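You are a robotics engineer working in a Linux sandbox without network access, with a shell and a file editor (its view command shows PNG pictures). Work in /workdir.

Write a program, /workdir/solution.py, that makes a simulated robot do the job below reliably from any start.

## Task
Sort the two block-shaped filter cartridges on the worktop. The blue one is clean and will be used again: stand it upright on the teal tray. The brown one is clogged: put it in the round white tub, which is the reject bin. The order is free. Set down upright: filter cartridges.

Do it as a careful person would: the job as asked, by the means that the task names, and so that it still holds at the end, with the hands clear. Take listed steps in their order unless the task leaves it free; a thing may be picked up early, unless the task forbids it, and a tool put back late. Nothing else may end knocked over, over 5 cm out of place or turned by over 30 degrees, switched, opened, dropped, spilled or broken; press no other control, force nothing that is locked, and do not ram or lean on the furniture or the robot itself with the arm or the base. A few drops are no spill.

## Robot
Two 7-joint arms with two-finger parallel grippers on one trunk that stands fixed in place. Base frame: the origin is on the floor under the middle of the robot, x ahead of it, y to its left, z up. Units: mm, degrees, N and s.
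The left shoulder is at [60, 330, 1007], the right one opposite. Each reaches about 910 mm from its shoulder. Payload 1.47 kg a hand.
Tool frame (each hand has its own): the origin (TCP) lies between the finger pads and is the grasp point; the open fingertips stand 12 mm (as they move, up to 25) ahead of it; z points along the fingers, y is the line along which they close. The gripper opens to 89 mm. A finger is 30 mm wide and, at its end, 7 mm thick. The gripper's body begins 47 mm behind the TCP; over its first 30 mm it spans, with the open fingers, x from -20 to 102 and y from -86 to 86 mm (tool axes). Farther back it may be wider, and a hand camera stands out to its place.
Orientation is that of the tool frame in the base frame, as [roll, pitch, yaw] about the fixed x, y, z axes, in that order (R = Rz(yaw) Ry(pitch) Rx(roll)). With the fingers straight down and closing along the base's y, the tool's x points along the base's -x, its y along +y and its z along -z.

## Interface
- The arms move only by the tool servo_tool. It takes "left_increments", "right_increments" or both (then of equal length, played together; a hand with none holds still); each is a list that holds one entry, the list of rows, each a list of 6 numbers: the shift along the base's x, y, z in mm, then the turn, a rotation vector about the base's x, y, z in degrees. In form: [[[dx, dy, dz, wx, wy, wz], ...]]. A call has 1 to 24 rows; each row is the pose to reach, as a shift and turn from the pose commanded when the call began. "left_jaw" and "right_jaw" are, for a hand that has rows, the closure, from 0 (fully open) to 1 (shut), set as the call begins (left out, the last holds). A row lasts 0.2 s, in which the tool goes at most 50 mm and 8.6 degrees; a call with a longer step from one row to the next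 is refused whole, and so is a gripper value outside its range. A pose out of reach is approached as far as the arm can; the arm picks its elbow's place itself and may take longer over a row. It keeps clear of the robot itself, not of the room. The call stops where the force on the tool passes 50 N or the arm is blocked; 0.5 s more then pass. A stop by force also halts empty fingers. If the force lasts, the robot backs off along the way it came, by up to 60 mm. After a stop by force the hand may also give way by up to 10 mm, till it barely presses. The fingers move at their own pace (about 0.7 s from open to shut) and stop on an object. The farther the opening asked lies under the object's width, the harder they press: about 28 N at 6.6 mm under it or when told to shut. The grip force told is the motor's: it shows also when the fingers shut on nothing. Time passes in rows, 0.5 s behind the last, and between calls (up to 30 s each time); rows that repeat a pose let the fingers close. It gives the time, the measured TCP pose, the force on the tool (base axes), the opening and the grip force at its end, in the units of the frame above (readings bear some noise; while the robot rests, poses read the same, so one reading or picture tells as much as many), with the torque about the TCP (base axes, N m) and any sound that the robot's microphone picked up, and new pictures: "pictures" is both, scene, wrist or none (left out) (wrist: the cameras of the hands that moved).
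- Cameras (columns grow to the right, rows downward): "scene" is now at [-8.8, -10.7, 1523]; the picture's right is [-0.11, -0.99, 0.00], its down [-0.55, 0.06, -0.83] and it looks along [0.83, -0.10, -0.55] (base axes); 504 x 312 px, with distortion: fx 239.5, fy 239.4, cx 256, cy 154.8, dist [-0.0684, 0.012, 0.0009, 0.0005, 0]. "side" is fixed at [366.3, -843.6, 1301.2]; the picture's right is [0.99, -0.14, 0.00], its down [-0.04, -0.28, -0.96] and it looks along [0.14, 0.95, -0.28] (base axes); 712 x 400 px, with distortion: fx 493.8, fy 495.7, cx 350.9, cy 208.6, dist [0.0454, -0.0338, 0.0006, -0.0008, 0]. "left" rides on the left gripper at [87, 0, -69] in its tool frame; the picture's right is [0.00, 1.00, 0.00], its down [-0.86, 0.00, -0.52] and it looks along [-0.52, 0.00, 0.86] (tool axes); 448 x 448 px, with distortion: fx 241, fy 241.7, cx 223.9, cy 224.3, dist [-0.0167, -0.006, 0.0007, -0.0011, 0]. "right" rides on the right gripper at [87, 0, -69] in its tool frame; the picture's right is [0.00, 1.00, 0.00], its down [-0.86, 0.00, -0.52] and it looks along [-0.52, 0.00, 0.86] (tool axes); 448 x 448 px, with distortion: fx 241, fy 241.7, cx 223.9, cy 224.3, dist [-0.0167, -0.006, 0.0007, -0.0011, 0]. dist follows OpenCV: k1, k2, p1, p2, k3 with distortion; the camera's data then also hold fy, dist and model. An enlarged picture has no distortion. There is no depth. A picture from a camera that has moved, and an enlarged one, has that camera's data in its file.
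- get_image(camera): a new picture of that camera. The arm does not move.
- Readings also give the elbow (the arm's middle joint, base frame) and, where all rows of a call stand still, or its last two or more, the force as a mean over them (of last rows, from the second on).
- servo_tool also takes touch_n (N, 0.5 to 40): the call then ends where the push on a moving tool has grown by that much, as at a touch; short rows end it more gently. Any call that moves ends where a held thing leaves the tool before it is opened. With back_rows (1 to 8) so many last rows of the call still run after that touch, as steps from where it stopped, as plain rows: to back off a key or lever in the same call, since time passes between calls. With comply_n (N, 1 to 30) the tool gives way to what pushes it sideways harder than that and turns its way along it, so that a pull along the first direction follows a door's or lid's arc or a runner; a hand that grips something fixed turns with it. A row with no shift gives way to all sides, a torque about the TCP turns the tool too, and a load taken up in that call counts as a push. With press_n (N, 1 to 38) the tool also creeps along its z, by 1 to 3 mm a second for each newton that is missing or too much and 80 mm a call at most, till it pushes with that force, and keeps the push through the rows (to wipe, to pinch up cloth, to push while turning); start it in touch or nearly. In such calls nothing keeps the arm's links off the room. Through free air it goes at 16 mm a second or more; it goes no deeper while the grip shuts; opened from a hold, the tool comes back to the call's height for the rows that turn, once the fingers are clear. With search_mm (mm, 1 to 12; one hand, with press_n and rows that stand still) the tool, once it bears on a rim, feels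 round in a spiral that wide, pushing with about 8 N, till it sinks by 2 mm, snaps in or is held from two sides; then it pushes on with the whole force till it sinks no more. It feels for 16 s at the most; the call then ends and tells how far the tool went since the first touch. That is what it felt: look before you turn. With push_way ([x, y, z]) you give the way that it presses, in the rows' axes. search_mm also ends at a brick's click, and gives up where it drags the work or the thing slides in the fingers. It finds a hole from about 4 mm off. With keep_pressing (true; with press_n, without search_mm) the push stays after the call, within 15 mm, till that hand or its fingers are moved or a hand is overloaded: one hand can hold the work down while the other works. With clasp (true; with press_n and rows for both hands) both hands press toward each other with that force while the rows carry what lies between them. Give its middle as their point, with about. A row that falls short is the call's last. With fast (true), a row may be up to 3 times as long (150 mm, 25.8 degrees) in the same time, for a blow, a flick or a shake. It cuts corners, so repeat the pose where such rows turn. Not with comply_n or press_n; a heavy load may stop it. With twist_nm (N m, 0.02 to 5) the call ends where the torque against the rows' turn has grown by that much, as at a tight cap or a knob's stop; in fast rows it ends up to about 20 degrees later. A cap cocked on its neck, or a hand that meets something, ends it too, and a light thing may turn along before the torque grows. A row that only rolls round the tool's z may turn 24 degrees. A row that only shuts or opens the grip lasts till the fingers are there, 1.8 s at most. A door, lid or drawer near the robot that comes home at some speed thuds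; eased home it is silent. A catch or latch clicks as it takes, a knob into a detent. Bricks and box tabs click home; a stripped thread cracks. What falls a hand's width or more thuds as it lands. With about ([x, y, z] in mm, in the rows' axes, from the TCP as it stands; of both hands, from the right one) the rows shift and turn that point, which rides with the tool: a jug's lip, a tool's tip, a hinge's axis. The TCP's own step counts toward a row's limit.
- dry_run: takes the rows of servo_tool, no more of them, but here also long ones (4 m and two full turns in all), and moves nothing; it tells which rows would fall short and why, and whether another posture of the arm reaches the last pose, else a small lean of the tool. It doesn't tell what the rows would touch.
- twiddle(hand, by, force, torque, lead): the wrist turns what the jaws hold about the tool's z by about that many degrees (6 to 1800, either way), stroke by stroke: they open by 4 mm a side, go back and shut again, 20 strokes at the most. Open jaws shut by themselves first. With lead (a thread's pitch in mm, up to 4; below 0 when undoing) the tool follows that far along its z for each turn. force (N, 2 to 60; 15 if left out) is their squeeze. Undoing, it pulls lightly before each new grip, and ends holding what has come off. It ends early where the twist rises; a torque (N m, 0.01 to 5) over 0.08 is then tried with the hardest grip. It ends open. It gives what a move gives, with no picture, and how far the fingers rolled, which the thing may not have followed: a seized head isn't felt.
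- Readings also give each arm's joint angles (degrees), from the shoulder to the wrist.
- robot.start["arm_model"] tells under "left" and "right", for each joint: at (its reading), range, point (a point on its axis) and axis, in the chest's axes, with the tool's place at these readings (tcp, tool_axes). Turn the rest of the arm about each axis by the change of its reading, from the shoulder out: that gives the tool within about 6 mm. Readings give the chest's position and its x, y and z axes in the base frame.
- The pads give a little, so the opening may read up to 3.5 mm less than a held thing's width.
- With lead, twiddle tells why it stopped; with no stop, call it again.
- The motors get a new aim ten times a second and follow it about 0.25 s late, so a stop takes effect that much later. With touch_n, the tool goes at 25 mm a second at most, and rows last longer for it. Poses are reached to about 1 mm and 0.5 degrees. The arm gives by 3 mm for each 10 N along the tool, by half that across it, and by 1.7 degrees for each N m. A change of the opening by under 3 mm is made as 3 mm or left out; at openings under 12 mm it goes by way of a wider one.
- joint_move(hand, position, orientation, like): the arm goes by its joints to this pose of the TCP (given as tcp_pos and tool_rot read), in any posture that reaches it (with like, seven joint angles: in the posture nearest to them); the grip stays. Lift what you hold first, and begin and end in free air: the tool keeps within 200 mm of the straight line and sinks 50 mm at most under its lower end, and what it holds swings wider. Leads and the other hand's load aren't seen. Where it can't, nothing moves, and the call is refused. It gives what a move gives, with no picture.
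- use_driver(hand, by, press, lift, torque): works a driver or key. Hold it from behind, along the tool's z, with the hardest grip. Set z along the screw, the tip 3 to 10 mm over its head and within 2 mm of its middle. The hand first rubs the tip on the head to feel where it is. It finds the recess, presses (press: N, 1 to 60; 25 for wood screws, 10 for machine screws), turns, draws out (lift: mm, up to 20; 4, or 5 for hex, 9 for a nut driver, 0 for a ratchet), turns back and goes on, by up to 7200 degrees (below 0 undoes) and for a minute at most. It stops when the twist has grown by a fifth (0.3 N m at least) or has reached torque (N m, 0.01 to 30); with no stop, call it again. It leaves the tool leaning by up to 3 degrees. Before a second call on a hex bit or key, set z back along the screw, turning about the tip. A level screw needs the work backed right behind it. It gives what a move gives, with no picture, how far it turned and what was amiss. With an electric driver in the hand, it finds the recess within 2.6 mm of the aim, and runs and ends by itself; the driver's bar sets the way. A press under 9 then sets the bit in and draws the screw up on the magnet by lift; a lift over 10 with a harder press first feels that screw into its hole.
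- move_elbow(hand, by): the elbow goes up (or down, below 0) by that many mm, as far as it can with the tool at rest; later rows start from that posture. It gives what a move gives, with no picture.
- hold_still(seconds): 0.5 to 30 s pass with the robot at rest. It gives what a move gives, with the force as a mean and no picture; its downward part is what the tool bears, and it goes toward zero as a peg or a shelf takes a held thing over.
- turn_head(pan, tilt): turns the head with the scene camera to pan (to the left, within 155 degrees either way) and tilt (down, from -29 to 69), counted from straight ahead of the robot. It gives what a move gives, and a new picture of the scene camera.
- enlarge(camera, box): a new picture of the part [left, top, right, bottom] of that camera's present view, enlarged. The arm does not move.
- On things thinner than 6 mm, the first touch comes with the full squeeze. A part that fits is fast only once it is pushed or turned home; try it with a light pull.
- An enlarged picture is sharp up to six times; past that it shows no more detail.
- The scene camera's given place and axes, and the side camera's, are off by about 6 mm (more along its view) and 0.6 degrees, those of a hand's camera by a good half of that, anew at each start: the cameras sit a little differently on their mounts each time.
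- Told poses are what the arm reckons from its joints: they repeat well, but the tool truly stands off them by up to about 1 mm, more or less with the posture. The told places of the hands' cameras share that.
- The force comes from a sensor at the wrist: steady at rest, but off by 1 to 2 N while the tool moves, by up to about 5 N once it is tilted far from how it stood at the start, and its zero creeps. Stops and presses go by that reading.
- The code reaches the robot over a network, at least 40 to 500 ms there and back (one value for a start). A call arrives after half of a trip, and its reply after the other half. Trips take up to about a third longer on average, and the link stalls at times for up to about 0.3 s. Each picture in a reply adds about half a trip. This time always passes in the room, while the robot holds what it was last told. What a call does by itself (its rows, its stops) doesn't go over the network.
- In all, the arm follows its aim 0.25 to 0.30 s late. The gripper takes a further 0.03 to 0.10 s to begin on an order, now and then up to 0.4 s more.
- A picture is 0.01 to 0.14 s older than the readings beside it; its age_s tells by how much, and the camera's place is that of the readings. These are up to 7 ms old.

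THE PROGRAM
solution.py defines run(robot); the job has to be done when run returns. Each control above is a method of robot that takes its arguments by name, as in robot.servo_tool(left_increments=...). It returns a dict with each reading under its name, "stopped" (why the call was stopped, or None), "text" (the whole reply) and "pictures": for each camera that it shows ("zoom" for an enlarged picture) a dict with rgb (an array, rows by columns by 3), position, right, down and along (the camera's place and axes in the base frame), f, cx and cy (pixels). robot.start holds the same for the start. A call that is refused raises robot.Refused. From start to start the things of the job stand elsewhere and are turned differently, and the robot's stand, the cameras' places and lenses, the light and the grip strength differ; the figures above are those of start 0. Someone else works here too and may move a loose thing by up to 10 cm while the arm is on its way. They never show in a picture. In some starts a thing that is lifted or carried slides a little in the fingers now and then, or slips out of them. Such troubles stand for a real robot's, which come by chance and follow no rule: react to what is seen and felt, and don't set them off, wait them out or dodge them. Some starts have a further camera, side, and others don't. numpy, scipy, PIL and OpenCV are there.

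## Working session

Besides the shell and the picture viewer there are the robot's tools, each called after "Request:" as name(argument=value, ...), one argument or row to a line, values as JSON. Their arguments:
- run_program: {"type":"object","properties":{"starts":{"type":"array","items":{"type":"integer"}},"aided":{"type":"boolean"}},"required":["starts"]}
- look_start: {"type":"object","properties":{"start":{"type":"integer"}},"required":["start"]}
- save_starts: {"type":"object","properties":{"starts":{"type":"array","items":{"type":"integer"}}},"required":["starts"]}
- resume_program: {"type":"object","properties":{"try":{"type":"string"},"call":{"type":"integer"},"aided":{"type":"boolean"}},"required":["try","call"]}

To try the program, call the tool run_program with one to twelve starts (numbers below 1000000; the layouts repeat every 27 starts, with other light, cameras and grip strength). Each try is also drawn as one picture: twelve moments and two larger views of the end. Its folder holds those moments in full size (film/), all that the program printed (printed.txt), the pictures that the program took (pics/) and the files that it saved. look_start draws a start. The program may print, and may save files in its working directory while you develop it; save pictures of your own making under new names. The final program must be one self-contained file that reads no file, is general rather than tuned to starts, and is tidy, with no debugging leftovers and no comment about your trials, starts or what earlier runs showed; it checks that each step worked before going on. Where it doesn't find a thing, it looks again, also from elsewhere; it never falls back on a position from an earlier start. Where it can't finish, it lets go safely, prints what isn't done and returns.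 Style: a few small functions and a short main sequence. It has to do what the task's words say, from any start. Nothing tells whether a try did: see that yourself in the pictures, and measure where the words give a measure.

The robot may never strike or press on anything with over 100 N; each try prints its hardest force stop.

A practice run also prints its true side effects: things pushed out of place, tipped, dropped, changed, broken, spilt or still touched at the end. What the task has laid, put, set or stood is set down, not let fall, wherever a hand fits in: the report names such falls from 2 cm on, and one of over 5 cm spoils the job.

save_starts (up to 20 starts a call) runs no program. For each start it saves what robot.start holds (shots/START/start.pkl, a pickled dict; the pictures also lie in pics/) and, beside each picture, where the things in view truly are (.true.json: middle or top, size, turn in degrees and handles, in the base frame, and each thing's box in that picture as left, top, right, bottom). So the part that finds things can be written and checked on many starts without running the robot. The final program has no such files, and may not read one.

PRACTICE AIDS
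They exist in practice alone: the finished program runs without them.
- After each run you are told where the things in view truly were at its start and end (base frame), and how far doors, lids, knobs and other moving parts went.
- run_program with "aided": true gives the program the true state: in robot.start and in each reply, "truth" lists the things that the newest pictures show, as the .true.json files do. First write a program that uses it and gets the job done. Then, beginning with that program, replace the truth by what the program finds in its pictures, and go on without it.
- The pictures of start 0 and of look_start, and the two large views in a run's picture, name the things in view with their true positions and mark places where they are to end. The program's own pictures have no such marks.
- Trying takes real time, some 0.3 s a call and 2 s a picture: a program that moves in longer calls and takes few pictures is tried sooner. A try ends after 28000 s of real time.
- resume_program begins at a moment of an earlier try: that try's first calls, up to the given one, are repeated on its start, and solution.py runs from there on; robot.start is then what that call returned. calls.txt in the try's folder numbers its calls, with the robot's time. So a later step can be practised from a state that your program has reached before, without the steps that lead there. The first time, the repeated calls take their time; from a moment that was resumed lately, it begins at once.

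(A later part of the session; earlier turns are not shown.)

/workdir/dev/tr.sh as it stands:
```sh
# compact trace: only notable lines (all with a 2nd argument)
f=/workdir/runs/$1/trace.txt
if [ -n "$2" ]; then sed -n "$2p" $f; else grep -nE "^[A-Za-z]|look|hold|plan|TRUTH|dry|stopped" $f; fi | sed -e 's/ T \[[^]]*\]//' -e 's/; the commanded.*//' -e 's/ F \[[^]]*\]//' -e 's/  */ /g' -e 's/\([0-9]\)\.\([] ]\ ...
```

```bash
cd /workdir && sh dev/tr.sh 009_start6 | grep -E "Starting|plan|Not" | cut -c1-130 | head -50; sh dev/tr.sh 009_start8 | grep -E "Starting|plan|Not" | cut -c1-130
```

```text
12: plan blue->tray 98 [530 334 987 -52 38] 1 [ 645 -209 1126 -43 53] 2.1s
17: plan blue->tray 101 [530 332 987 -52 38] 1 [ 645 -209 1126 -43 53] 1.4s
47: plan brown->tub 69 [516 217 987 -82 25] 1 [ 785 196 1176 -11 65] 1.0s
56: plan brown->tub 75 [516 213 987 -83 25] 1 [ 781 200 1176 -10 65] 1.1s
65:Starting over: the brown cartridge slid in the fingers and was set down for a new grip.
74: plan brown->tub 69 [514 220 987 -82 25] 1 [ 785 196 1176 -11 65] 1.0s
82: plan brown->tub 75 [515 216 987 -83 25] 1 [ 781 198 1176 -10 65] 1.2s
92:Starting over: the brown cartridge slid in the fingers and was set down for a new grip.
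100: plan brown->tub 69 [513 225 987 -82 25] 1 [ 785 196 1176 -11 65] 1.0s
108: plan brown->tub 75 [513 221 987 -83 25] 1 [ 781 200 1176 -10 65] 1.2s
120:Starting over: stopped in row 6 (left hand): the held thing left the tool
127: plan brown->worktop 74 [582 34 974 66 45] 1 [ 473 140 1027 -68 -30] 1.0s
135: plan brown->worktop 75 [582 29 974 66 45] 1 [ 473 140 1027 -68 -30] 0.4s
149:Starting over: stopped in row 5 (left hand): the held thing left the tool
155: plan brown->worktop 55 [469 136 936 -12 45] 1 [ 474 238 1027 -13 -45] 0.2s
160: plan brown->worktop 58 [469 134 936 -12 45] 1 [ 474 238 1027 -13 -45] 0.2s
174:Starting over: the brown cartridge slid in the fingers and was set down for a new grip.
181: plan brown->worktop 60 [453 92 936 -11 45] 1 [ 467 71 1027 -77 -45] 0.4s
188: plan brown->worktop 64 [453 92 936 -11 45] 1 [ 467 71 1027 -77 -45] 0.4s
193:Starting over: the brown cartridge isn't under the hand.
201: plan brown->worktop 90 [551 81 936 -12 45] 1 [ 467 71 1027 -77 -45] 0.4s
207: plan brown->worktop 95 [551 79 936 -12 45] 1 [ 467 71 1027 -77 -45] 0.4s
250: plan brown->tub 72 [460 83 987 13 25] 1 [ 785 196 1176 -11 65] 1.7s
257: plan brown->tub 76 [459 78 987 13 25] 1 [ 785 196 1176 -11 65] 1.6s
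266:Starting over: the brown cartridge slid in the fingers and was set down for a new grip.
273: plan brown->tub 72 [460 82 987 12 25] 1 [ 785 194 1176 -11 65] 1.6s
279: plan brown->tub 76 [458 75 987 13 25] 1 [ 785 194 1176 -11 65] 1.4s
289:Starting over: the brown cartridge slid in the fingers and was set down for a new grip.
295: plan brown->tub 72 [458 82 987 12 25] 1 [ 785 194 1176 -11 65] 1.6s
302: plan brown->tub 76 [457 76 987 12 25] 1 [ 785 194 1176 -11 65] 1.7s
14: plan brown->tub 65 [510 304 987 72 25] 1 [ 720 451 1176 10 65] 1.7s
20: plan brown->tub 70 [510 303 987 72 25] 1 [ 720 451 1176 10 65] 1.0s
54: plan blue->tray 47 [341 470 987 36 25] 1 [ 637 -123 1036 -38 25] 0.6s
58: plan blue->tray 50 [338 479 987 38 25] 1 [ 637 -123 1036 -38 25] 0.7s
70:Starting over: stopped in row 6 (left hand): the held thing left the tool
77: plan blue->tray 83 [439 327 987 42 25] 1 [ 637 -123 1036 -38 25] 1.6s
82: plan blue->tray 84 [437 326 987 40 25] 1 [ 637 -123 1036 -38 25] 1.5s
```

```bash
cd /workdir; cat dev/p1_head.py dev/p2_vision.py
```

```text
"""Sort two filter cartridges: the blue one onto the teal tray, the brown one into the white tub.

The left arm does the work. A pose is [x, y, z, heading, tilt]: the fingers lean from straight down
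by the tilt toward the heading and close along a level line, with the hand camera on the upper side.
The world is a dict of what was last seen of "blue", "brown", "tray" and "tub". Units: mm, degrees.
"""
from collections import namedtuple
from itertools import islice, product

import cv2
import numpy as np
from scipy.optimize import least_squares
from scipy.spatial.transform import Rotation

GOALS = {"blue": "tray", "brown": "tub"}
ROUNDS = 14

# The workplace.
WORKTOP, FLOOR, RIM = 910, 914.5, 1050  # heights: the worktop, the tray's and tub's floor, the tub's rim
TUB_OUTER, TUB_INNER, TUB_FOOT = 113, 103, 97  # radii
CARTRIDGE, BEVEL = np.array([84., 34., 100.]), 2.5  # width, thickness, height; its rounded edges
CORNERS = np.array(list(product((-.5, .5), repeat=3))) * CARTRIDGE
SURFACE = np.array(list(product((-.5, 0, .5), (-.5, .5), (-.5, 0, .5)))) * CARTRIDGE
RESTS = {"upright": np.eye(3),
         "on edge": np.array([[0., 0, 1], [0, 1, 0], [-1, 0, 0]]),
         "flat": np.array([[0., 0, 1], [1, 0, 0], [0, 1, 0]])}
COLOURS = {"blue": (204, 240, .38), "brown": (14, 33, .27), "tray": (160, 200, .25)}  # hues, least saturation
GRID = np.stack(np.meshgrid(np.arange(200, 1060, 2.), np.arange(-600, 760, 2.), indexing="ij"), -1)
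WAYS = np.stack([np.cos(np.arange(36) * np.pi / 18), np.sin(np.arange(36) * np.pi / 18)])
UP = np.array([0., 0., 1.])

# The robot.
SHOULDER, WRIST_REACH = np.array([60., 330., 1007.]), 649
FULL_OPENING, READY_OPENING = 88.7, 56
HOVER, NEAR = 1095, 1052  # heights at which the empty hand clears the tub, and the cartridges
TIGHT, AMPLE = 3, 25  # the least room that a move may leave, and the most that counts
FREE, LOADED, GENTLE, CREEP = 37, 25, 6, 2.2  # speeds, in mm a row
UPRIGHT_GRIPS = [(tilt, offset, depth + max(tilt - 45, 0) / 3) for depth in (23, 15) for tilt, offset in
                 [(5, 0), (15, 4), (25, 7), (30, 9), (35, 10), (38, 11), (45, 14), (55, 17), (55, 30), (70, 22), (70, 36)]]
LYING_GRIPS = [(-30, -17, 20), (-20, -14, 20), (45, 22, 20), (55, 25, 20)]
RIGHT_PARKED = np.array([200., -480., 1280.])
VIEWS = np.array([[410., 400, 1240, 0, 37], [490, 280, 1200, 0, 40], [500, 60, 1200, -25, 40],
                  [470, 440, 1200, 10, 35], [620, 260, 1160, -5, 55], [540, -110, 1180, -40, 45]])

Cartridge = namedtuple("Cartridge", "centre axes rest")
Grasp = namedtuple("Grasp", "name pose opening held")  # held: the cartridge in the tool's frame
Plan = namedtuple("Plan", "score goal grasp approach delivery")


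class Trouble(Exception):
    """A step didn't work out."""

# ---------------------------------------------------------------- seeing

def project(cam, points):
    """Pixels of points in the base frame; those outside the lens's field land off the picture."""
    offset = points - cam["position"]
    depth = np.maximum(offset @ cam["along"], 1)
    u, v = offset @ cam["right"] / depth, offset @ cam["down"] / depth
    k1, k2, p1, p2, _ = cam["dist"]
    r2 = np.minimum(u * u + v * v, 2.5)
    scale = 1 + k1 * r2 + k2 * r2 * r2
    bent = np.stack([u * scale + 2 * p1 * u * v + p2 * (r2 + 2 * u * u),
                     v * scale + 2 * p2 * u * v + p1 * (r2 + 2 * v * v)], -1)
    return bent * [cam["f"], cam["fy"]] + [cam["cx"] - .5, cam["cy"] - .5]


def from_above(cam, image, height):
    """The image laid on the level plane at this height, one value for each point of GRID."""
    pixels = project(cam, np.dstack([GRID, np.full(GRID.shape[:2], height)])).astype(np.float32)
    return cv2.remap(image, pixels, None, cv2.INTER_LINEAR)


def colour_masks(cam, name):
    """Where the colour shows plainly, and the same with its glare, which pales it but doesn't weaken it."""
    rgb = cv2.GaussianBlur(cam["rgb"].astype(np.float32), (0, 0), .8) + 1
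    grey = rgb.mean(2)
    white = (grey > np.percentile(grey, 40)) & (rgb.max(2) < 245) & (np.ptp(rgb, axis=2) < .3 * grey)
    if white.sum() > 500:
        rgb /= np.median(rgb[white] / grey[white, None], 0)
    hue, saturation, value = cv2.split(cv2.cvtColor(rgb, cv2.COLOR_RGB2HSV))
    low, high, least = COLOURS[name]
    plain = (hue > low) & (hue < high) & (saturation > least) & (value > 22)
    strength = saturation * value
    usual = np.median(strength[plain]) if plain.any() else np.inf
    glossy = plain | (hue > low - 8) & (hue < high + 3) & (strength > .55 * usual)
    return [cv2.morphologyEx(m.astype(np.uint8), cv2.MORPH_OPEN, np.ones((3, 3), np.uint8)) for m in (plain, glossy)]


def blobs(mask, least):
    """Outlines of the mask's patches, the largest first."""
    outlines = cv2.findContours(mask, cv2.RETR_EXTERNAL, cv2.CHAIN_APPROX_NONE)[0]
    return [o[:, 0] for o in sorted(outlines, key=cv2.contourArea, reverse=True) if cv2.contourArea(o) > least]


def resting(x, y, yaw, rest):
    c, s = np.cos(np.radians(yaw)), np.sin(np.radians(yaw))
    axes = np.array([[c, -s, 0], [s, c, 0], [0, 0, 1]]) @ RESTS[rest]
    return Cartridge(np.array([x, y, WORKTOP + np.abs(axes[2]) @ CARTRIDGE / 2]), axes, rest)


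def corners(cartridge):
    return cartridge.centre + CORNERS @ cartridge.axes.T


def silhouette(cam, cartridge):
    """The least and the most that a cartridge's outline extends along WAYS, in pixels.

    Faces seen at a grazing angle lose their colour, so they may be missing from the outline.
    """
    points = cartridge.centre + CORNERS * (1 - 2 * BEVEL / CARTRIDGE) @ cartridge.axes.T
    sight = (cam["position"] - points) @ cartridge.axes
    sure = (sight * np.sign(CORNERS)).max(1) > .45 * np.linalg.norm(sight, axis=1)
    rounding = BEVEL * cam["f"] / np.maximum((points - cam["position"]) @ cam["along"], 1)
    reach = project(cam, points) @ WAYS + rounding[:, None]
    return reach[sure | ~sure.any()].max(0), reach.max(0)


def fit_cartridge(cam, outline, rest):
    """The cartridge in this rest that matches an outline best, after its misfit relative to its size."""
    extent = (outline @ WAYS).max(0)
    u, v = (outline.mean(0) - [cam["cx"], cam["cy"]]) / cam["f"]
    ray = cam["along"] + u * cam["right"] + v * cam["down"]
    x, y, _ = cam["position"] + ray * (resting(0, 0, 0, rest).centre[2] + 10 - cam["position"][2]) / min(ray[2], -.01)
    if not (230 < x < 1000 and -550 < y < 650):
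        return np.inf, None

    def misfit(q):
        return np.r_[extent + q[3] - np.clip(extent + q[3], *silhouette(cam, resting(*q[:3], rest))), 4 * q[3]]

    def score(fit):
        unseen = np.abs(silhouette(cam, resting(*fit.x[:3], rest))[1] - extent).mean()
        pixels = np.abs(fit.fun).mean() + .08 * unseen
        return (pixels if rest == "upright" else 1.3 * pixels + .15) / np.sqrt(cv2.contourArea(outline))

    fit = min((least_squares(misfit, [x, y, yaw, 0], loss="soft_l1", max_nfev=25) for yaw in (0, 45, 90, 135)), key=score)
    return score(fit), resting(*fit.x[:3], rest)


def find_cartridge(cam, name):
    limits = np.array(cam["rgb"].shape[1::-1]) - 2
    outlines = [o for mask in colour_masks(cam, name) for o in blobs(mask, 80)[:3] if ((o > 1) & (o < limits)).all()]
    fits = [fit_cartridge(cam, outline, rest) for outline in outlines for rest in RESTS]
    misfit, cartridge = min(fits, key=lambda fit: fit[0], default=(np.inf, None))
    return cartridge if misfit < .035 else None


def find_held(cam, grasp, tcp, axes):
    """The held cartridge's middle in the tool's frame, judged by the end that is clear of the hand."""
    def misfit(centre, extent):
        cartridge = Cartridge(tcp + axes @ centre, axes @ grasp.held.axes, None)
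        return (extent - np.clip(extent, *silhouette(cam, cartridge)))[WAYS[1] < -.01]

    for outline in blobs(colour_masks(cam, grasp.name)[0], 2500)[:1]:
        fit = least_squares(misfit, grasp.held.centre, loss="soft_l1", args=((outline @ WAYS).max(0),))
        if np.abs(fit.fun).mean() < 3:
            return fit.x
    return None


def find_tray(cam):
    """The outline of as much of the tray as shows, in the base frame."""
    patches = blobs(from_above(cam, colour_masks(cam, "tray")[0], FLOOR + 10), 400)
    if not patches:
        return None
    columns, rows = np.vstack(patches).T
    outline = cv2.convexHull(GRID[rows, columns].astype(np.float32))
    return outline if cv2.contourArea(outline) > 90000 else None


def circle_evidence(cam, height, radius, bright_inside=True):
    """For each point of GRID, the share of a level circle about it that shows as an edge."""
    light = np.log(cv2.GaussianBlur(cam["rgb"].astype(np.float32).mean(2), (0, 0), .7) + 10)
    plane = cv2.GaussianBlur(from_above(cam, light, height), (0, 0), 1)
    seen = cv2.erode(from_above(cam, np.ones(light.shape, np.uint8), height), np.ones((13, 13), np.uint8))
    slope = np.stack(np.gradient(plane), -1) * seen[..., None] * (-1. if bright_inside else 1.)
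    slope /= np.linalg.norm(slope, axis=2, keepdims=True) + .015
    angles = np.radians(np.arange(0, 360, 4))
    total = np.zeros(plane.shape)
    for way in np.stack([np.cos(angles), np.sin(angles)], 1):
        edge = np.maximum(slope @ way, 0) ** 2
        total += np.roll(edge ** 4, tuple(np.round(-way * radius / 2).astype(int)), (0, 1))
    return total / len(angles)


def find_tub(cam):
    rim = circle_evidence(cam, RIM, TUB_OUTER) + circle_evidence(cam, RIM, TUB_INNER, False)
    foot = circle_evidence(cam, WORKTOP, TUB_FOOT)
    evidence = cv2.GaussianBlur(rim + cv2.dilate(foot, np.ones((5, 5), np.uint8)), (0, 0), 1)
    best = np.unravel_index(evidence.argmax(), evidence.shape)
    return GRID[best] if evidence[best] > .3 else None


def find(cam, name):
    if name in GOALS:
        return find_cartridge(cam, name)
    return find_tub(cam) if name == "tub" else find_tray(cam)


def depth_in(tray, point):
    return cv2.pointPolygonTest(tray, (float(point[0]), float(point[1])), True)


def is_sorted(name, world):
    if name not in world or GOALS[name] not in world or world[name].rest != "upright":
        return False
    if GOALS[name] == "tub":
        return np.linalg.norm(world[name].centre[:2] - world["tub"]) < TUB_FOOT
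    return depth_in(world["tray"], world[name].centre) > 55


def unsorted(world):
    return [name for name in GOALS if not is_sorted(name, world)]


def in_the_open(world):
    """The things to keep an eye on: all but a cartridge that stands in the tub."""
    return ["tub", "tray"] + [name for name in GOALS if GOALS[name] != "tub" or not is_sorted(name, world)]
```

```bash
cd /workdir; cat dev/p3_plan.py dev/p4_act.py
```

```text
# ---------------------------------------------------------------- planning

def level(heading):
    return np.array([np.cos(np.radians(heading)), np.sin(np.radians(heading)), 0 * heading]).T


def bearing(point):
    """Heading from the shoulder to a point."""
    return np.degrees(np.arctan2(point[1] - SHOULDER[1], point[0] - SHOULDER[0]))


def nearest_turn(angle, to):
    return to + (angle - to + 180) % 360 - 180


def tool_axes(pose):
    ahead, tilt = level(pose[..., 3]), np.radians(pose[..., 4:])
    x = ahead * np.cos(tilt) + UP * np.sin(tilt)
    z = ahead * np.sin(tilt) - UP * np.cos(tilt)
    return np.stack([x, np.cross(z, x), z], -1)


def wrist_at(pose):
    fingers = tool_axes(pose)[..., 2]
    flange = pose[..., :3] - 247 * fingers - SHOULDER
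    outward = flange - fingers * np.sum(flange * fingers, -1, keepdims=True)
    return SHOULDER + flange - 76 * outward / np.linalg.norm(outward, axis=-1, keepdims=True)


def moved(pose, up=0., back=0., tilt=0.):
    return pose + np.r_[UP * up - level(pose[3]) * back, 0, tilt]


def drawn_up(pose, height):
    """The pose from which the hand comes down on this one, drawn back a little as it leans."""
    return moved(pose, up=height - pose[2], back=.006 * pose[4] * (height - pose[2]))


def interpolate(route, step):
    """Poses along a route, at most a step apart; a degree counts as 6 mm."""
    poses = [route[0]]
    for a, b in zip(route, route[1:]):
        length = max(np.linalg.norm((b - a)[:3]), 6 * np.linalg.norm((b - a)[3:]))
        poses.extend(np.linspace(a, b, int(length / step) + 2)[1:])
    return np.array(poses)


def hand_spheres(opening):
    """Fingers, knuckles, body, the box under it, camera and flange as rows of x, y, z, radius."""
    half, tip = opening / 2, 26 - 14 * (opening / FULL_OPENING) ** 2
    side = [(x, half + 6, tip - back, 8) for x in (-8, 8) for back in (7, 25, 43)]
    side += [(0, 25 + .87 * half, -23 - .65 * half, 13), (0, 42 + .73 * half, -30 - .9 * half, 14),
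             (0, 26, -73, 28), (0, 22, -105, 33), (0, 15, -135, 38), (-46, 8, -95, 14), (-46, 8, -112, 14)]
    middle = [(88, 0, -84, 22), (0, 0, -180, 42), (0, 0, -225, 42), (0, 0, -262, 42)]
    return np.vstack([side, np.multiply(side, [1, -1, 1, 1]), middle])


def furniture_gap(points):
    """Distance to the worktop, wall cupboards and appliances, drawn large enough for any stand."""
    x, y, z = np.moveaxis(points, -1, 0)
    cupboards = np.max([1355 - z, -70 - y, np.min([572 - x, .7 * (1010 - x - y), 730 - y], 0)], 0)
    coffee_maker = np.max([z - 1175, 540 - y, x - 260], 0)
    toaster = np.max([z - 1115, 540 - y, 550 - x], 0)
    return np.min([z - WORKTOP + 10, cupboards, coffee_maker, toaster], 0)


def things_gap(points, world):
    """Distance to the tub's wall and to the cartridges."""
    gap = np.full(points.shape[:-1], np.inf)
    if "tub" in world:
        wall = np.interp(points[..., 2], [WORKTOP, RIM], [TUB_FOOT, TUB_OUTER]) - 5
        beside = np.abs(np.linalg.norm(points[..., :2] - world["tub"], axis=-1) - wall) - 5
        gap = np.hypot(np.maximum(beside, 0), np.maximum(points[..., 2] - RIM, 0))
    for cartridge in (world[name] for name in GOALS if name in world):
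        outside = np.abs((points - cartridge.centre) @ cartridge.axes) - CARTRIDGE / 2
        gap = np.minimum(gap, np.linalg.norm(np.maximum(outside, 0), axis=-1))
    return gap


def margin(route, world, opening, held=None):
    """The least room that a route leaves to obstacles and to the ends of the arm's reach."""
    poses = interpolate(route, 10)
    axes, spheres, wrist = tool_axes(poses).swapaxes(1, 2), hand_spheres(opening), wrist_at(poses)
    points = np.concatenate([poses[:, None, :3] + spheres[:, :3] @ axes, wrist[:, None]], 1)
    gaps = np.minimum(furniture_gap(points), things_gap(points, world)) - np.r_[spheres[:, 3], 55]
    stretch = np.linalg.norm(wrist - SHOULDER, axis=1)
    room = min(gaps.min(), (WRIST_REACH + 3 - stretch.max()) / 1.5, (stretch.min() - 190) / 6, AMPLE)
    if held is not None:
        load = poses[:, None, :3] + (held.centre + SURFACE @ held.axes.T) @ axes
        room = min(room, things_gap(load - 12 * UP, world).min())  # it may slide down on the way
    return room


def clearest(start, routes, world, opening):
    """The margin of the clearest route for the empty hand, and that route; earlier ones are preferred."""
    rooms = [margin([start, *route], world, opening) - index for index, route in enumerate(routes)]
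    best = int(np.argmax(rooms))
    return rooms[best] + best, routes[best]


def free_route(start, goal, world, opening):
    low, high = (start, goal) if start[2] < goal[2] else (goal, start)
    bends = [np.r_[high[:2], low[2:]], np.r_[high[:2], low[2], high[3:]], np.r_[high[:3], low[3:]]]
    routes = [[goal]] + [[bend, goal] for bend in bends] + [[np.r_[VIEWS[1][:2], low[2:]], VIEWS[1], goal]]
    above = [np.r_[pose[:2], max(pose[2], HOVER), pose[3:]] for pose in (start, goal)]
    return clearest(start, routes + [[*above, goal]], world, opening)


def way_out(start, world, opening):
    """A route straight up off a cartridge, and on till the hand is over everything on the worktop."""
    clear = moved(start, up=max(NEAR - start[2], 0))
    routes = [[clear, moved(clear, max(HOVER - clear[2], 0), back, lean)] for lean in (0, 15, 30) for back in (25, 0, 60)]
    return clearest(clear, routes, world, opening)[1]


def grasps(name, cartridge):
    """Grasps near the cartridge's top, or near the end that is to become its top."""
    upright = cartridge.rest == "upright"
    along, top = cartridge.axes[:, 0 if upright else 2], 2 * cartridge.centre[2] - WORKTOP
    for flip, (tilt, offset, depth) in product((0, 180), UPRIGHT_GRIPS if upright else LYING_GRIPS):
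        heading = nearest_turn(np.degrees(np.arctan2(along[1], along[0])) + flip, bearing(cartridge.centre))
        point = np.r_[cartridge.centre[:2], max(top - depth, WORKTOP + 26)] - level(heading) * offset
        pose = np.r_[point, heading, tilt]
        axes = tool_axes(pose)
        held = Cartridge(axes.T @ (cartridge.centre - point), axes.T @ cartridge.axes, cartridge.rest)
        if abs(heading - bearing(point)) < 160:
            yield Grasp(name, pose, FULL_OPENING if cartridge.rest == "flat" else READY_OPENING, held)


def awkwardness(grasp):
    offset, _, depth = np.abs(tool_axes(np.r_[0, 0, 0, 0, grasp.pose[4]]) @ grasp.held.centre)
    return abs(grasp.pose[3] - bearing(grasp.pose)) / 20 + abs(grasp.pose[4] - 33) / 5 + offset / 4 + depth / 2


def standing_pose(held, spot, heading):
    """The hand's pose in which the held cartridge stands upright on the spot."""
    x, _, z = held.axes[:, 2]
    tilt = (np.degrees(np.arctan2(x, -z)) + 90) % 180 - 90
    pose = np.r_[spot + UP * CARTRIDGE[2] / 2, heading, tilt]
    pose[:3] -= tool_axes(pose) @ held.centre
    return pose


def spots(goal, start, world):
    """Where a cartridge may be stood, as point, heading and the cost of that choice."""
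    if goal == "tub":
        heading = bearing(world["tub"])
        return [(np.r_[world["tub"], FLOOR] + level(heading) * ahead, heading, 0) for ahead in range(0, 41, 5)]
    if goal == "tray":
        middle = np.array(cv2.minAreaRect(world["tray"])[0])
        points = [middle + shift for shift in product(range(-90, 91, 30), repeat=2)]
        return [(np.r_[p, FLOOR], bearing(p), np.linalg.norm(p - middle) / 30)
                for p in points if depth_in(world["tray"], p) > 100]
    points = [p for p in np.array(list(product((465., 515., 565.), range(80, 481, 80))))
              if depth_in(world["tray"], p) < -75 and np.linalg.norm(p - world["tub"]) > 200]
    return [(np.r_[p, WORKTOP], bearing(p) + turn, abs(turn) / 45 + np.linalg.norm(p - start[:2]) / 100)
            for p in points for turn in range(-135, 136, 45)]


def deliveries(grasp, start, goal, world):
    """Ways to stand the held cartridge on the goal, as score and route.

    A route has four poses: risen from the start, before the goal, over it, and standing on it.
    """
    ends = [(standing_pose(grasp.held, spot, heading), cost) for spot, heading, cost in spots(goal, start, world)]
    ends = [(margin([end, moved(end, up=NEAR - 1000)], world, grasp.opening, grasp.held), cost, end) for end, cost in ends]
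    for room, cost, end in sorted(ends, key=lambda e: e[1] - e[0])[:3]:
        standoff = 130 if goal == "tub" and np.linalg.norm((end - start)[:2]) > 170 else 0
        for height, lean in product((45, 135, 165, 185, 205), (0, 15, 30, 40)):
            over = moved(end, up=height, tilt=lean)
            before = moved(over, back=standoff)
            last = margin([before, over, end], world, grasp.opening, grasp.held)
            for first_lean, back in product({0, over[4] - start[4]}, (0, 50)) if last > TIGHT else ():
                risen = moved(start, max(over[2] - start[2], 0), back, first_lean)
                way = min(last, margin([start, risen, before], world, grasp.opening, grasp.held))
                effort = cost + height / 40 + (lean + abs(first_lean) + back) / 15
                if way > TIGHT:
                    yield 2 * room + way - effort, [risen, before, over, end]


def best(options):
    return max(options, key=lambda option: option[0], default=None)


def plans(name, goal, start, world):
    """Ways to bring a cartridge to the goal, beginning with the roomiest grasps."""
    others = {key: thing for key, thing in world.items() if key != name}
    options = []
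    for grasp in grasps(name, world[name]):
        room, hover = best((margin([hover, grasp.pose], others, grasp.opening) - (HOVER - hover[2]) / 10, hover)
                           for hover in (drawn_up(grasp.pose, HOVER), drawn_up(grasp.pose, NEAR)))
        if room > TIGHT:
            change = np.abs(hover - start) @ [.01, .01, 0, .03, .03]
            options.append((2 * room - awkwardness(grasp) - change, grasp, hover))
    for score, grasp, hover in sorted(options, key=lambda option: -option[0]):
        way, approach = free_route(start, hover, world, grasp.opening)
        delivery = best(deliveries(grasp, lifted(grasp), goal, others)) if way > 0 else None
        if delivery:
            yield Plan(score + delivery[0], goal, grasp, approach, delivery[1])


def lifted(grasp):
    return drawn_up(grasp.pose, grasp.pose[2] + 35)


# ---------------------------------------------------------------- acting

class Arm:
    """The left arm, with its latest reading and what it holds."""

    def __init__(self, robot):
        self.robot, self.reading = robot, robot.start
        self.grasp = None
        self.camera_shift = 0.  # how far its camera sits beside its told place
        self.held_bias = np.zeros(3)  # by how much that camera misjudges the held cartridge

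    @property
    def axes(self):
        return Rotation.from_euler("xyz", self.reading["left_tool_rot"], degrees=True).as_matrix()

    @property
    def pose(self):
        x, y, z = self.axes.T
        j1, _, j3, _, j5, j6, j7 = self.reading["left_joint angles"]
        heading = nearest_turn(np.degrees(np.arctan2(y[0], -y[1])), j7 + j5 * np.cos(np.radians(j6)) - j3 - j1)
        return np.r_[self.reading["left_tcp_pos"], heading, np.degrees(np.arctan2(x[2], -z[2]))]

    @property
    def opening(self):
        return self.reading["left_opening"]

    def picture(self, camera):
        """The camera's picture with its data; it is taken once for each reading."""
        pictures = self.reading.setdefault("pictures", {})
        if camera not in pictures:
            pictures[camera] = dict(self.robot.get_image(camera=camera)["pictures"][camera])
            if camera == "left":
                pictures[camera]["position"] = pictures[camera]["position"] + self.axes[:, 1] * self.camera_shift
        return pictures[camera]

    def rows(self, poses):
        turns = Rotation.from_matrix(tool_axes(poses) @ self.axes.T).as_rotvec(degrees=True)
        return [np.hstack([poses[:, :3] - self.reading["left_tcp_pos"], turns]).tolist()]

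    def reaches(self, route):
        poses = interpolate([self.pose, *route], 400)[1:25]
        return "fall short" not in self.robot.dry_run(left_increments=self.rows(poses))["text"]

    def keep_elbow_up(self):
        """A sinking elbow swings out sideways, where the appliances are."""
        leftward = level(bearing(wrist_at(self.pose)) + 90)
        if not -100 < (self.reading["left_elbow"] - SHOULDER) @ leftward < 60:
            self.reading = self.robot.move_elbow(hand="left", by=150)

    def follow(self, route, speed=FREE, **options):
        """Moves along a route in short stretches and returns why it was stopped, if it was."""
        poses, count = interpolate([self.pose, *route], speed)[1:], min(int(150 / speed), 24)
        for first in range(0, len(poses), count):
            self.keep_elbow_up()
            self.reading = self.robot.servo_tool(left_increments=self.rows(poses[first:first + count]), **options)
            if self.reading["stopped"]:
                break
        return self.reading["stopped"]

    def go(self, route, speed=FREE, **options):
        stopped = self.follow(route, speed, **options)
        if np.abs(self.pose - route[-1]).max() > 6:
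            raise Trouble(stopped or "the hand fell short of its aim")

    def set_jaws(self, opening):
        self.reading = self.robot.servo_tool(left_increments=[[[0.] * 6] * 4], left_jaw=1 - opening / FULL_OPENING)

    def release(self):
        self.set_jaws(self.grasp.opening)
        self.grasp = None


def clear_the_view(robot):
    shift = RIGHT_PARKED - robot.start["right_tcp_pos"]
    robot.servo_tool(right_increments=[[[*(shift * part), 0, 0, 0] for part in np.linspace(0, 1, 17)[1:]]])
    robot.turn_head(pan=8, tilt=40)


def look(arm, world, names, cameras=("left", "scene")):
    """Updates the world with the named things and returns the names of those that don't show clearly."""
    for camera in cameras:
        found = {name: find(arm.picture(camera), name) for name in names}
        world.update({name: thing for name, thing in found.items() if thing is not None})
        names = [name for name in names if found[name] is None]
    return names


def survey(arm, world):
    """Looks from one place after another till everything is found."""
    missing = in_the_open(world)
    for view in VIEWS:
        arm.go(free_route(arm.pose, view, world, arm.opening)[1])
        missing = look(arm, world, missing)
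        if not missing:
            return
    for name in missing:
        world.pop(name, None)
    if {"tub", "tray"} & set(missing):
        raise Trouble(f"can't find the {' or the '.join(missing)}")


def choose(arm, world, names):
    """The best plan for one of the cartridges; failing a direct one, to stand it handier on the worktop."""
    for direct in (True, False):
        options = [plan for name in names if name in world
                   for plan in islice(plans(name, GOALS[name] if direct else "worktop", arm.pose, world), 10)]
        for plan in sorted(options, key=lambda option: -option.score):
            if arm.reaches([*plan.approach, plan.grasp.pose, *plan.delivery]):
                return plan
    raise Trouble("there is no cartridge in sight that the hand can get at")


def close_in(arm, world):
    """Brings the open hand right over a cartridge, going after it if it was moved; returns goal and grasp."""
    plan = choose(arm, world, unsorted(world))
    name = plan.grasp.name
    for _ in range(4):
        arm.go(plan.approach, left_jaw=1 - plan.grasp.opening / FULL_OPENING)
        if name in look(arm, world, [name, "tub"]):
            raise Trouble(f"the {name} cartridge isn't where it was seen")
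        plan = choose(arm, world, [name])
        if np.abs(plan.approach[-1] - arm.pose).max() < 25:
            break
    near = drawn_up(plan.grasp.pose, min(plan.grasp.pose[2] + 70, NEAR))
    arm.go([*plan.approach, near], LOADED, left_jaw=1 - plan.grasp.opening / FULL_OPENING)
    missing = look(arm, world, [name], ["left"])
    shift, grasp = best((-np.linalg.norm(g.pose - plan.grasp.pose), g) for g in grasps(name, world[name]))
    if missing or -shift > 15 or grasp.held.rest != plan.grasp.held.rest:
        raise Trouble(f"the {name} cartridge isn't under the hand")
    return plan.goal, grasp


def sight_load(arm):
    return find_held(arm.picture("left"), arm.grasp, arm.pose[:3], arm.axes)


def grip(arm, world, grasp):
    """Shuts the fingers on the cartridge and notes how the camera sees it there."""
    arm.go([drawn_up(grasp.pose, arm.pose[2] - 8), grasp.pose], GENTLE, touch_n=6)
    arm.set_jaws(0)
    arm.grasp = grasp
    if abs(arm.opening - np.abs(grasp.held.axes[1]) @ CARTRIDGE) > 5:
        arm.release()
        raise Trouble(f"the fingers missed the {grasp.name} cartridge")
    del world[grasp.name]
    seen = sight_load(arm)
    arm.held_bias = np.zeros(3) if seen is None else (seen - grasp.held.centre) * [1, 0, 1]
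    arm.camera_shift -= 0 if seen is None else seen[1]


def holds_well(arm):
    """Updates where the cartridge sits in the hand, and tells whether enough of it is between the fingers."""
    if arm.opening < 20:
        raise Trouble(f"the {arm.grasp.name} cartridge slipped out of the fingers")
    seen = sight_load(arm)
    if seen is not None:
        arm.grasp = arm.grasp._replace(held=arm.grasp.held._replace(centre=(seen - arm.held_bias) * [1, 0, 1]))
    held = arm.grasp.held
    return np.all(np.abs(held.centre @ held.axes) < CARTRIDGE / 2 + 3)


def touch_down(arm, end):
    """Lowers the held cartridge till it is borne, at about the given pose, and opens the fingers."""
    if not arm.follow([moved(end, up=-20)], CREEP, touch_n=4):
        raise Trouble("nothing bears the cartridge")
    arm.release()


def pick(arm, world):
    """Takes up one of the unsorted cartridges and returns where it is to go."""
    goal, grasp = close_in(arm, world)
    grip(arm, world, grasp)
    arm.go([lifted(grasp)], 2 * GENTLE)
    if not holds_well(arm):
        touch_down(arm, grasp.pose)
        raise Trouble(f"the {grasp.name} cartridge slid in the fingers and was set down for a new grip")
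    return goal


def route_to(goal, arm, world):
    delivery = best(deliveries(arm.grasp, arm.pose, goal, world))
    if delivery is None:
        raise Trouble(f"there is no clear way to the {goal}")
    return delivery[1]


def put(arm, world, goal):
    """Carries the held cartridge over in stages, checking grip and goal after each, and stands it there."""
    name = arm.grasp.name
    for stage in (1, 2, 3):
        arm.go(route_to(goal, arm, world)[:stage], LOADED)
        if not holds_well(arm) and goal == "tub":
            raise Trouble(f"the {name} cartridge has slid too far to be lowered into the tub")
        if goal in world and stage > 1:
            look(arm, world, [goal], ("left", "scene") if stage == 2 else ["left"])
    *way, end = route_to(goal, arm, world)
    arm.go(way, LOADED)
    arm.go([way[-1] + (end - way[-1]) * (1 - 25 / (way[-1] - end)[2]), moved(end, up=24)], GENTLE, touch_n=8)
    touch_down(arm, end)
    arm.follow(way_out(arm.pose, world, arm.opening), LOADED)
    look(arm, world, [name], ["left"])


def let_go(arm, world):
    """Sets down whatever is still held and takes the hand up out of the way."""
    if arm.grasp and arm.opening > 20:
        try:
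            put(arm, world, "worktop")
        except Trouble:
            if arm.grasp:
                arm.follow([moved(arm.pose, up=WORKTOP + 25 - arm.pose[2])], GENTLE, touch_n=5)
                arm.release()
    arm.grasp = None
    arm.follow(way_out(arm.pose, world, arm.opening), LOADED)


def run(robot):
    arm, world = Arm(robot), {}
    clear_the_view(robot)
    for _ in range(ROUNDS):
        try:
            survey(arm, world)
            if not unsorted(world):
                break
            put(arm, world, pick(arm, world))
        except (Trouble, robot.Refused) as trouble:
            print(f"Starting over: {trouble}.")
            let_go(arm, world)
    for name in unsorted(world):
        print(f"Not done: the {name} cartridge wasn't seen standing upright at its place, the {GOALS[name]}.")
```

```bash
cd /workdir; cat dev/harness.py dev/build.sh dev/tr.sh; ls runs; ls runs/009_start24
```

```text
# ================= development harness =================
import pickle as _pk, time as _tm
np.set_printoptions(suppress=True, precision=1, linewidth=200)
_N = {"filter cartridge": "blue", "clogged filter cartridge": "brown", "meal tray": "tray", "plastic tub": "tub"}
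_T, _LOG = {}, []
import builtins as _b
def print(*a, **k):
    with open("trace.txt", "a") as f: _b.print(*a, file=f)
class _Proxy:
    def __init__(s, r): s._r = r; s.o = 88; s.start = r.start; s.Refused = r.Refused; s._truth(r.start)
    def _truth(s, r):
        for t in r.get("truth") or []:
            n = _N.get(t["name"])
            if n:
                k = (t["centre"], t["yaw"], t["tilt"])
                if n in _T and (np.linalg.norm(np.subtract(_T[n][0], k[0])) > 2 or _T[n][2] != k[2]) and not (n in GOALS and 25 < s.o < 40): print("      TRUTH", n, k)
                _T[n] = k
    def __getattr__(s, m):
        def f(**kw):
            r = getattr(s._r, m)(**kw)
            if m == "dry_run":
                if "short" in r["text"]: print("   dry:", r["text"][:230])
            elif m not in ("get_image", "turn_head", "enlarge") and "right_increments" not in kw:
                snd = [l for l in r["text"].splitlines() if "sound" in l]
                print(f"  {r['t']:.1f} {m[:5]}", np.round(r["left_tcp_pos"]).astype(int), "J", np.round(r["left_joint angles"]).astype(int), "E", np.round(r["left_elbow"]).astype(int), "F", r["left_ft_force"], "T", r["left_ft_torque"], "o", r["left_opening"], r["left_gripper_force"], r["stopped"] or "", *snd)
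            s.o = r.get('left_opening', s.o); s._truth(r)
            if r.get("pictures") and m != "dry_run": _LOG.append(dict(r, call=m, known=dict(_T), now=[_N.get(t["name"]) for t in r.get("truth") or []]))
            return r
        return f
_look = look
def look(arm, world, names, *a, **k):
    missing = _look(arm, world, names, *a, **k)
    o = "   look " + " ".join(f"[{n} MISSING]" for n in missing)
    for n in names:
        if n in missing: continue
        t = _T.get(n)
        if n == "tub": o += f" tub {(world[n] - (t[0][:2] if t else 0)).round()}"
        elif n == "tray": o += f" tray {(np.array(cv2.minAreaRect(world[n])[0]) - (t[0][:2] if t else 0)).round()}"
        else:
            b = world[n]; yaw = np.degrees(np.arctan2(b.axes[0, 1], -b.axes[1, 1]))
            o += f" {n} {b.rest} {(b.centre - (t[0] if t else 0)).round()} {(yaw - (t[1] if t else 0) + 90) % 180 - 90:.0f}"
    print(o)
    return missing
_hw = holds_well
def holds_well(arm):
    old = arm.grasp.held.centre; ok = _hw(arm); h = arm.grasp.held; t = _T.get(arm.grasp.name)
    print("   hold", ok, h.centre @ h.axes, "same" if h.centre is old else "", "err", (arm.pose[:3] + arm.axes @ h.centre - t[0]).round() if t else "", f"cam {arm.camera_shift:.1f}")
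    return ok
_ch = choose
def choose(arm, world, names):
    t0 = _tm.process_time(); p = _ch(arm, world, names)
    print(f"   plan {p.grasp.name}->{p.goal} {p.score:.0f}", p.grasp.pose.round(), len(p.approach), p.delivery[2].round(), f"{_tm.process_time() - t0:.1f}s")
    return p
_run = run
def run(robot):
    try: _run(_Proxy(robot))
    finally: _pk.dump(_LOG, open("log.pkl", "wb"))
cd /workdir/dev; cat p1_head.py p2_vision.py p3_plan.py p4_act.py > clean.py
if [ "$1" = clean ]; then cp clean.py ../solution.py; else cat clean.py harness.py > ../solution.py; fi
# compact trace: only notable lines (all with a 2nd argument)
f=/workdir/runs/$1/trace.txt
if [ -n "$2" ]; then sed -n "$2p" $f; else grep -nE "^[A-Za-z]|look|hold|plan|TRUTH|dry|stopped" $f; fi | sed -e 's/ T \[[^]]*\]//' -e 's/; the commanded.*//' -e 's/ F \[[^]]*\]//' -e 's/  */ /g' -e 's/\([0-9]\)\.\([] ]\)/\1\2/g' -e 's/upright/up/g' | cut -c1-200
003_start0
004_start0
005_start0
006_start1
006_start3
006_start4
006_start5
006_start6
006_start7
006_start8
006_start9
007_start7
008_start2
008_start5
008_start6
008_start8
009_start2
009_start24
009_start6
009_start8
calls.txt
film
film.png
log.pkl
pics
printed.txt
solution.py
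trace.txt
```

```bash
cd /workdir; sh dev/tr.sh 009_start24 150,235
```

```text
 look brown up [3 1 0] 0
 198.5 servo [462 61 995] J [ 20 -8 26 128 -42 52 95] E [ 60 305 1304] o 56.1 0.0 
 200.3 servo [462 61 995] J [ 20 -8 26 128 -42 52 95] E [ 60 305 1304] o 34.0 27.2 
 201.8 servo [ 455 57 1031] J [ 20 -10 27 124 -38 58 91] E [ 47 309 1304] o 34.0 27.9 
 hold True [ 10.8 0 -34.8] err [3 1 0] cam 0.0
 203.7 servo [ 455 58 1179] J [ 21 -11 27 103 -32 76 77] E [ 41 312 1303] o 34.0 27.9 
 204.4 servo [ 455 58 1204] J [ 21 -10 27 98 -32 80 75] E [ 46 310 1304] o 34.0 27.9 
 hold True [ 11 0 -33.9] err [3 1 1] cam 0.0
 206.3 servo [ 567 105 1196] J [ 16 -11 16 110 -39 48 61] E [ 49 318 1304] o 34.0 27.9 
 208.1 servo [ 701 163 1188] J [ 7 2 5 108 -42 8 44] E [ 124 317 1297] o 34.0 28.3 
 209.9 servo [ 745 181 1182] J [ -3 10 13 105 -27 -4 24] E [ 164 324 1286] o 34.0 27.9 
 hold True [ 10.2 0 -32.4] err [1 0 3] cam 0.0
 look tub [ 5 -1]
 212.9 servo [ 856 158 1140] J [ 0 38 19 65 -22 24 12] E [ 279 314 1208] o 34.0 27.9 
 214.6 servo [ 877 154 1133] J [ 2 46 19 50 -21 33 9] E [ 306 302 1173] o 34.0 28.0 
 hold True [ 9.9 0 -32.1] err [2 0 3] cam 0.0
 look tub [ 5 -1]
 217.0 servo [ 878 154 1132] J [ 3 47 19 49 -21 34 9] E [ 307 300 1170] o 34.0 27.8 
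 222.6 servo [ 877 153 1020] J [ 6 59 18 36 -19 48 6] E [ 333 285 1116] o 34.0 27.5 
 225.8 servo [878 155 999] J [ 5 58 18 42 -19 44 7] E [ 332 290 1121] o 34.0 28.0 stopped in row 13 (left hand): the force on the tool changed by as much as was asked
 227.3 servo [878 153 999] J [ 5 58 18 42 -19 44 7] E [ 332 290 1120] o 56.1 0.1 
 228.5 servo [ 875 155 1042] J [ 9 64 16 23 -16 56 3] E [ 340 272 1091] o 56.1 0.0 
 look brown up [ 3 0 -4] -0
 230.4 servo [ 751 220 1045] J [-14 21 26 96 -13 27 4] E [ 209 344 1264] o 56.1 0.5 
 TRUTH brown ([846.0, 182.0, 964.0], 171.0, 180)
 TRUTH tub ([811.0, 190.0, 980.0], 93.0, 0)
 231.8 servo [ 627 286 1039] J [-27 -6 31 126 21 23 -24] E [ 87 314 1303] o 56.1 0.3 
 TRUTH brown ([675.0, 287.0, 975.0], 177.0, 165)
 TRUTH tub ([705.0, 256.0, 1002.0], 92.0, 15)
 233.1 servo [ 502 351 1042] J [-23 -31 16 146 38 32 -44] E [ -34 274 1284] o 56.1 0.5 
 TRUTH brown ([545.0, 356.0, 971.0], 178.0, 170)
 TRUTH tub ([578.0, 325.0, 995.0], 93.0, 10)
 234.7 servo [ 410 401 1074] J [-28 -50 6 152 32 49 -48] E [-107 235 1234] o 56.1 0.2 
 TRUTH brown ([440.0, 411.0, 964.0], 178.0, 180)
 TRUTH tub ([467.0, 364.0, 980.0], 75.0, 0)
 236.8 servo [ 411 399 1206] J [-34 -48 8 130 26 65 -33] E [ -87 223 1242] o 56.1 0.2 
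 237.5 servo [ 410 400 1240] J [-35 -46 9 123 23 69 -29] E [ -78 224 1248] o 56.1 0.0 
 look tub [3 0] tray [3 1] blue up [ 2 2 -5] -3
 plan brown->tub -14 [877 155 995 -12 38] 2 [ 489 366 1204 5 68] 0.5s
 241.6 servo [ 409 400 1096] J [-27 -50 4 149 31 53 -49] E [-109 241 1235] o 56.1 0.1 
 243.8 servo [ 537 332 1096] J [-26 -27 20 135 33 38 -37] E [ -13 276 1290] o 56.1 0.0 
 245.3 servo [ 664 262 1094] J [-30 -1 36 113 8 30 -12] E [ 110 323 1300] o 56.1 0.1 
 246.8 servo [ 791 192 1095] J [-13 31 32 75 -22 41 10] E [ 249 344 1236] o 56.1 0.0 
 247.9 servo [ 854 160 1096] J [ 3 54 27 34 -26 57 7] E [ 322 291 1142] o 56.1 0.0 
 look [brown MISSING] tub [-1 2]
Starting over: the brown cartridge isn't where it was seen.
 252.2 servo [ 830 165 1096] J [ -3 43 29 55 -26 49 11] E [ 293 318 1192] o 56.1 0.1 
 253.7 servo [ 711 232 1096] J [-26 11 37 101 -8 32 1] E [ 162 345 1286] o 56.1 0.1 
 255.1 servo [ 590 299 1094] J [-33 -18 32 126 30 34 -31] E [ 36 281 1300] o 56.1 0.1 
 256.6 servo [ 470 366 1097] J [-28 -40 14 143 36 46 -45] E [ -67 248 1264] o 56.1 0.2 
 257.9 servo [ 410 400 1168] J [-34 -49 8 136 29 62 -40] E [ -91 219 1238] o 56.1 0.0 
 258.9 servo [ 410 401 1240] J [-38 -46 10 123 26 70 -30] E [ -72 214 1247] o 56.1 0.0 
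 look tub [5 0] tray [3 1] blue up [ 3 2 -5] -3 brown up [ 4 1 -4] -0
```

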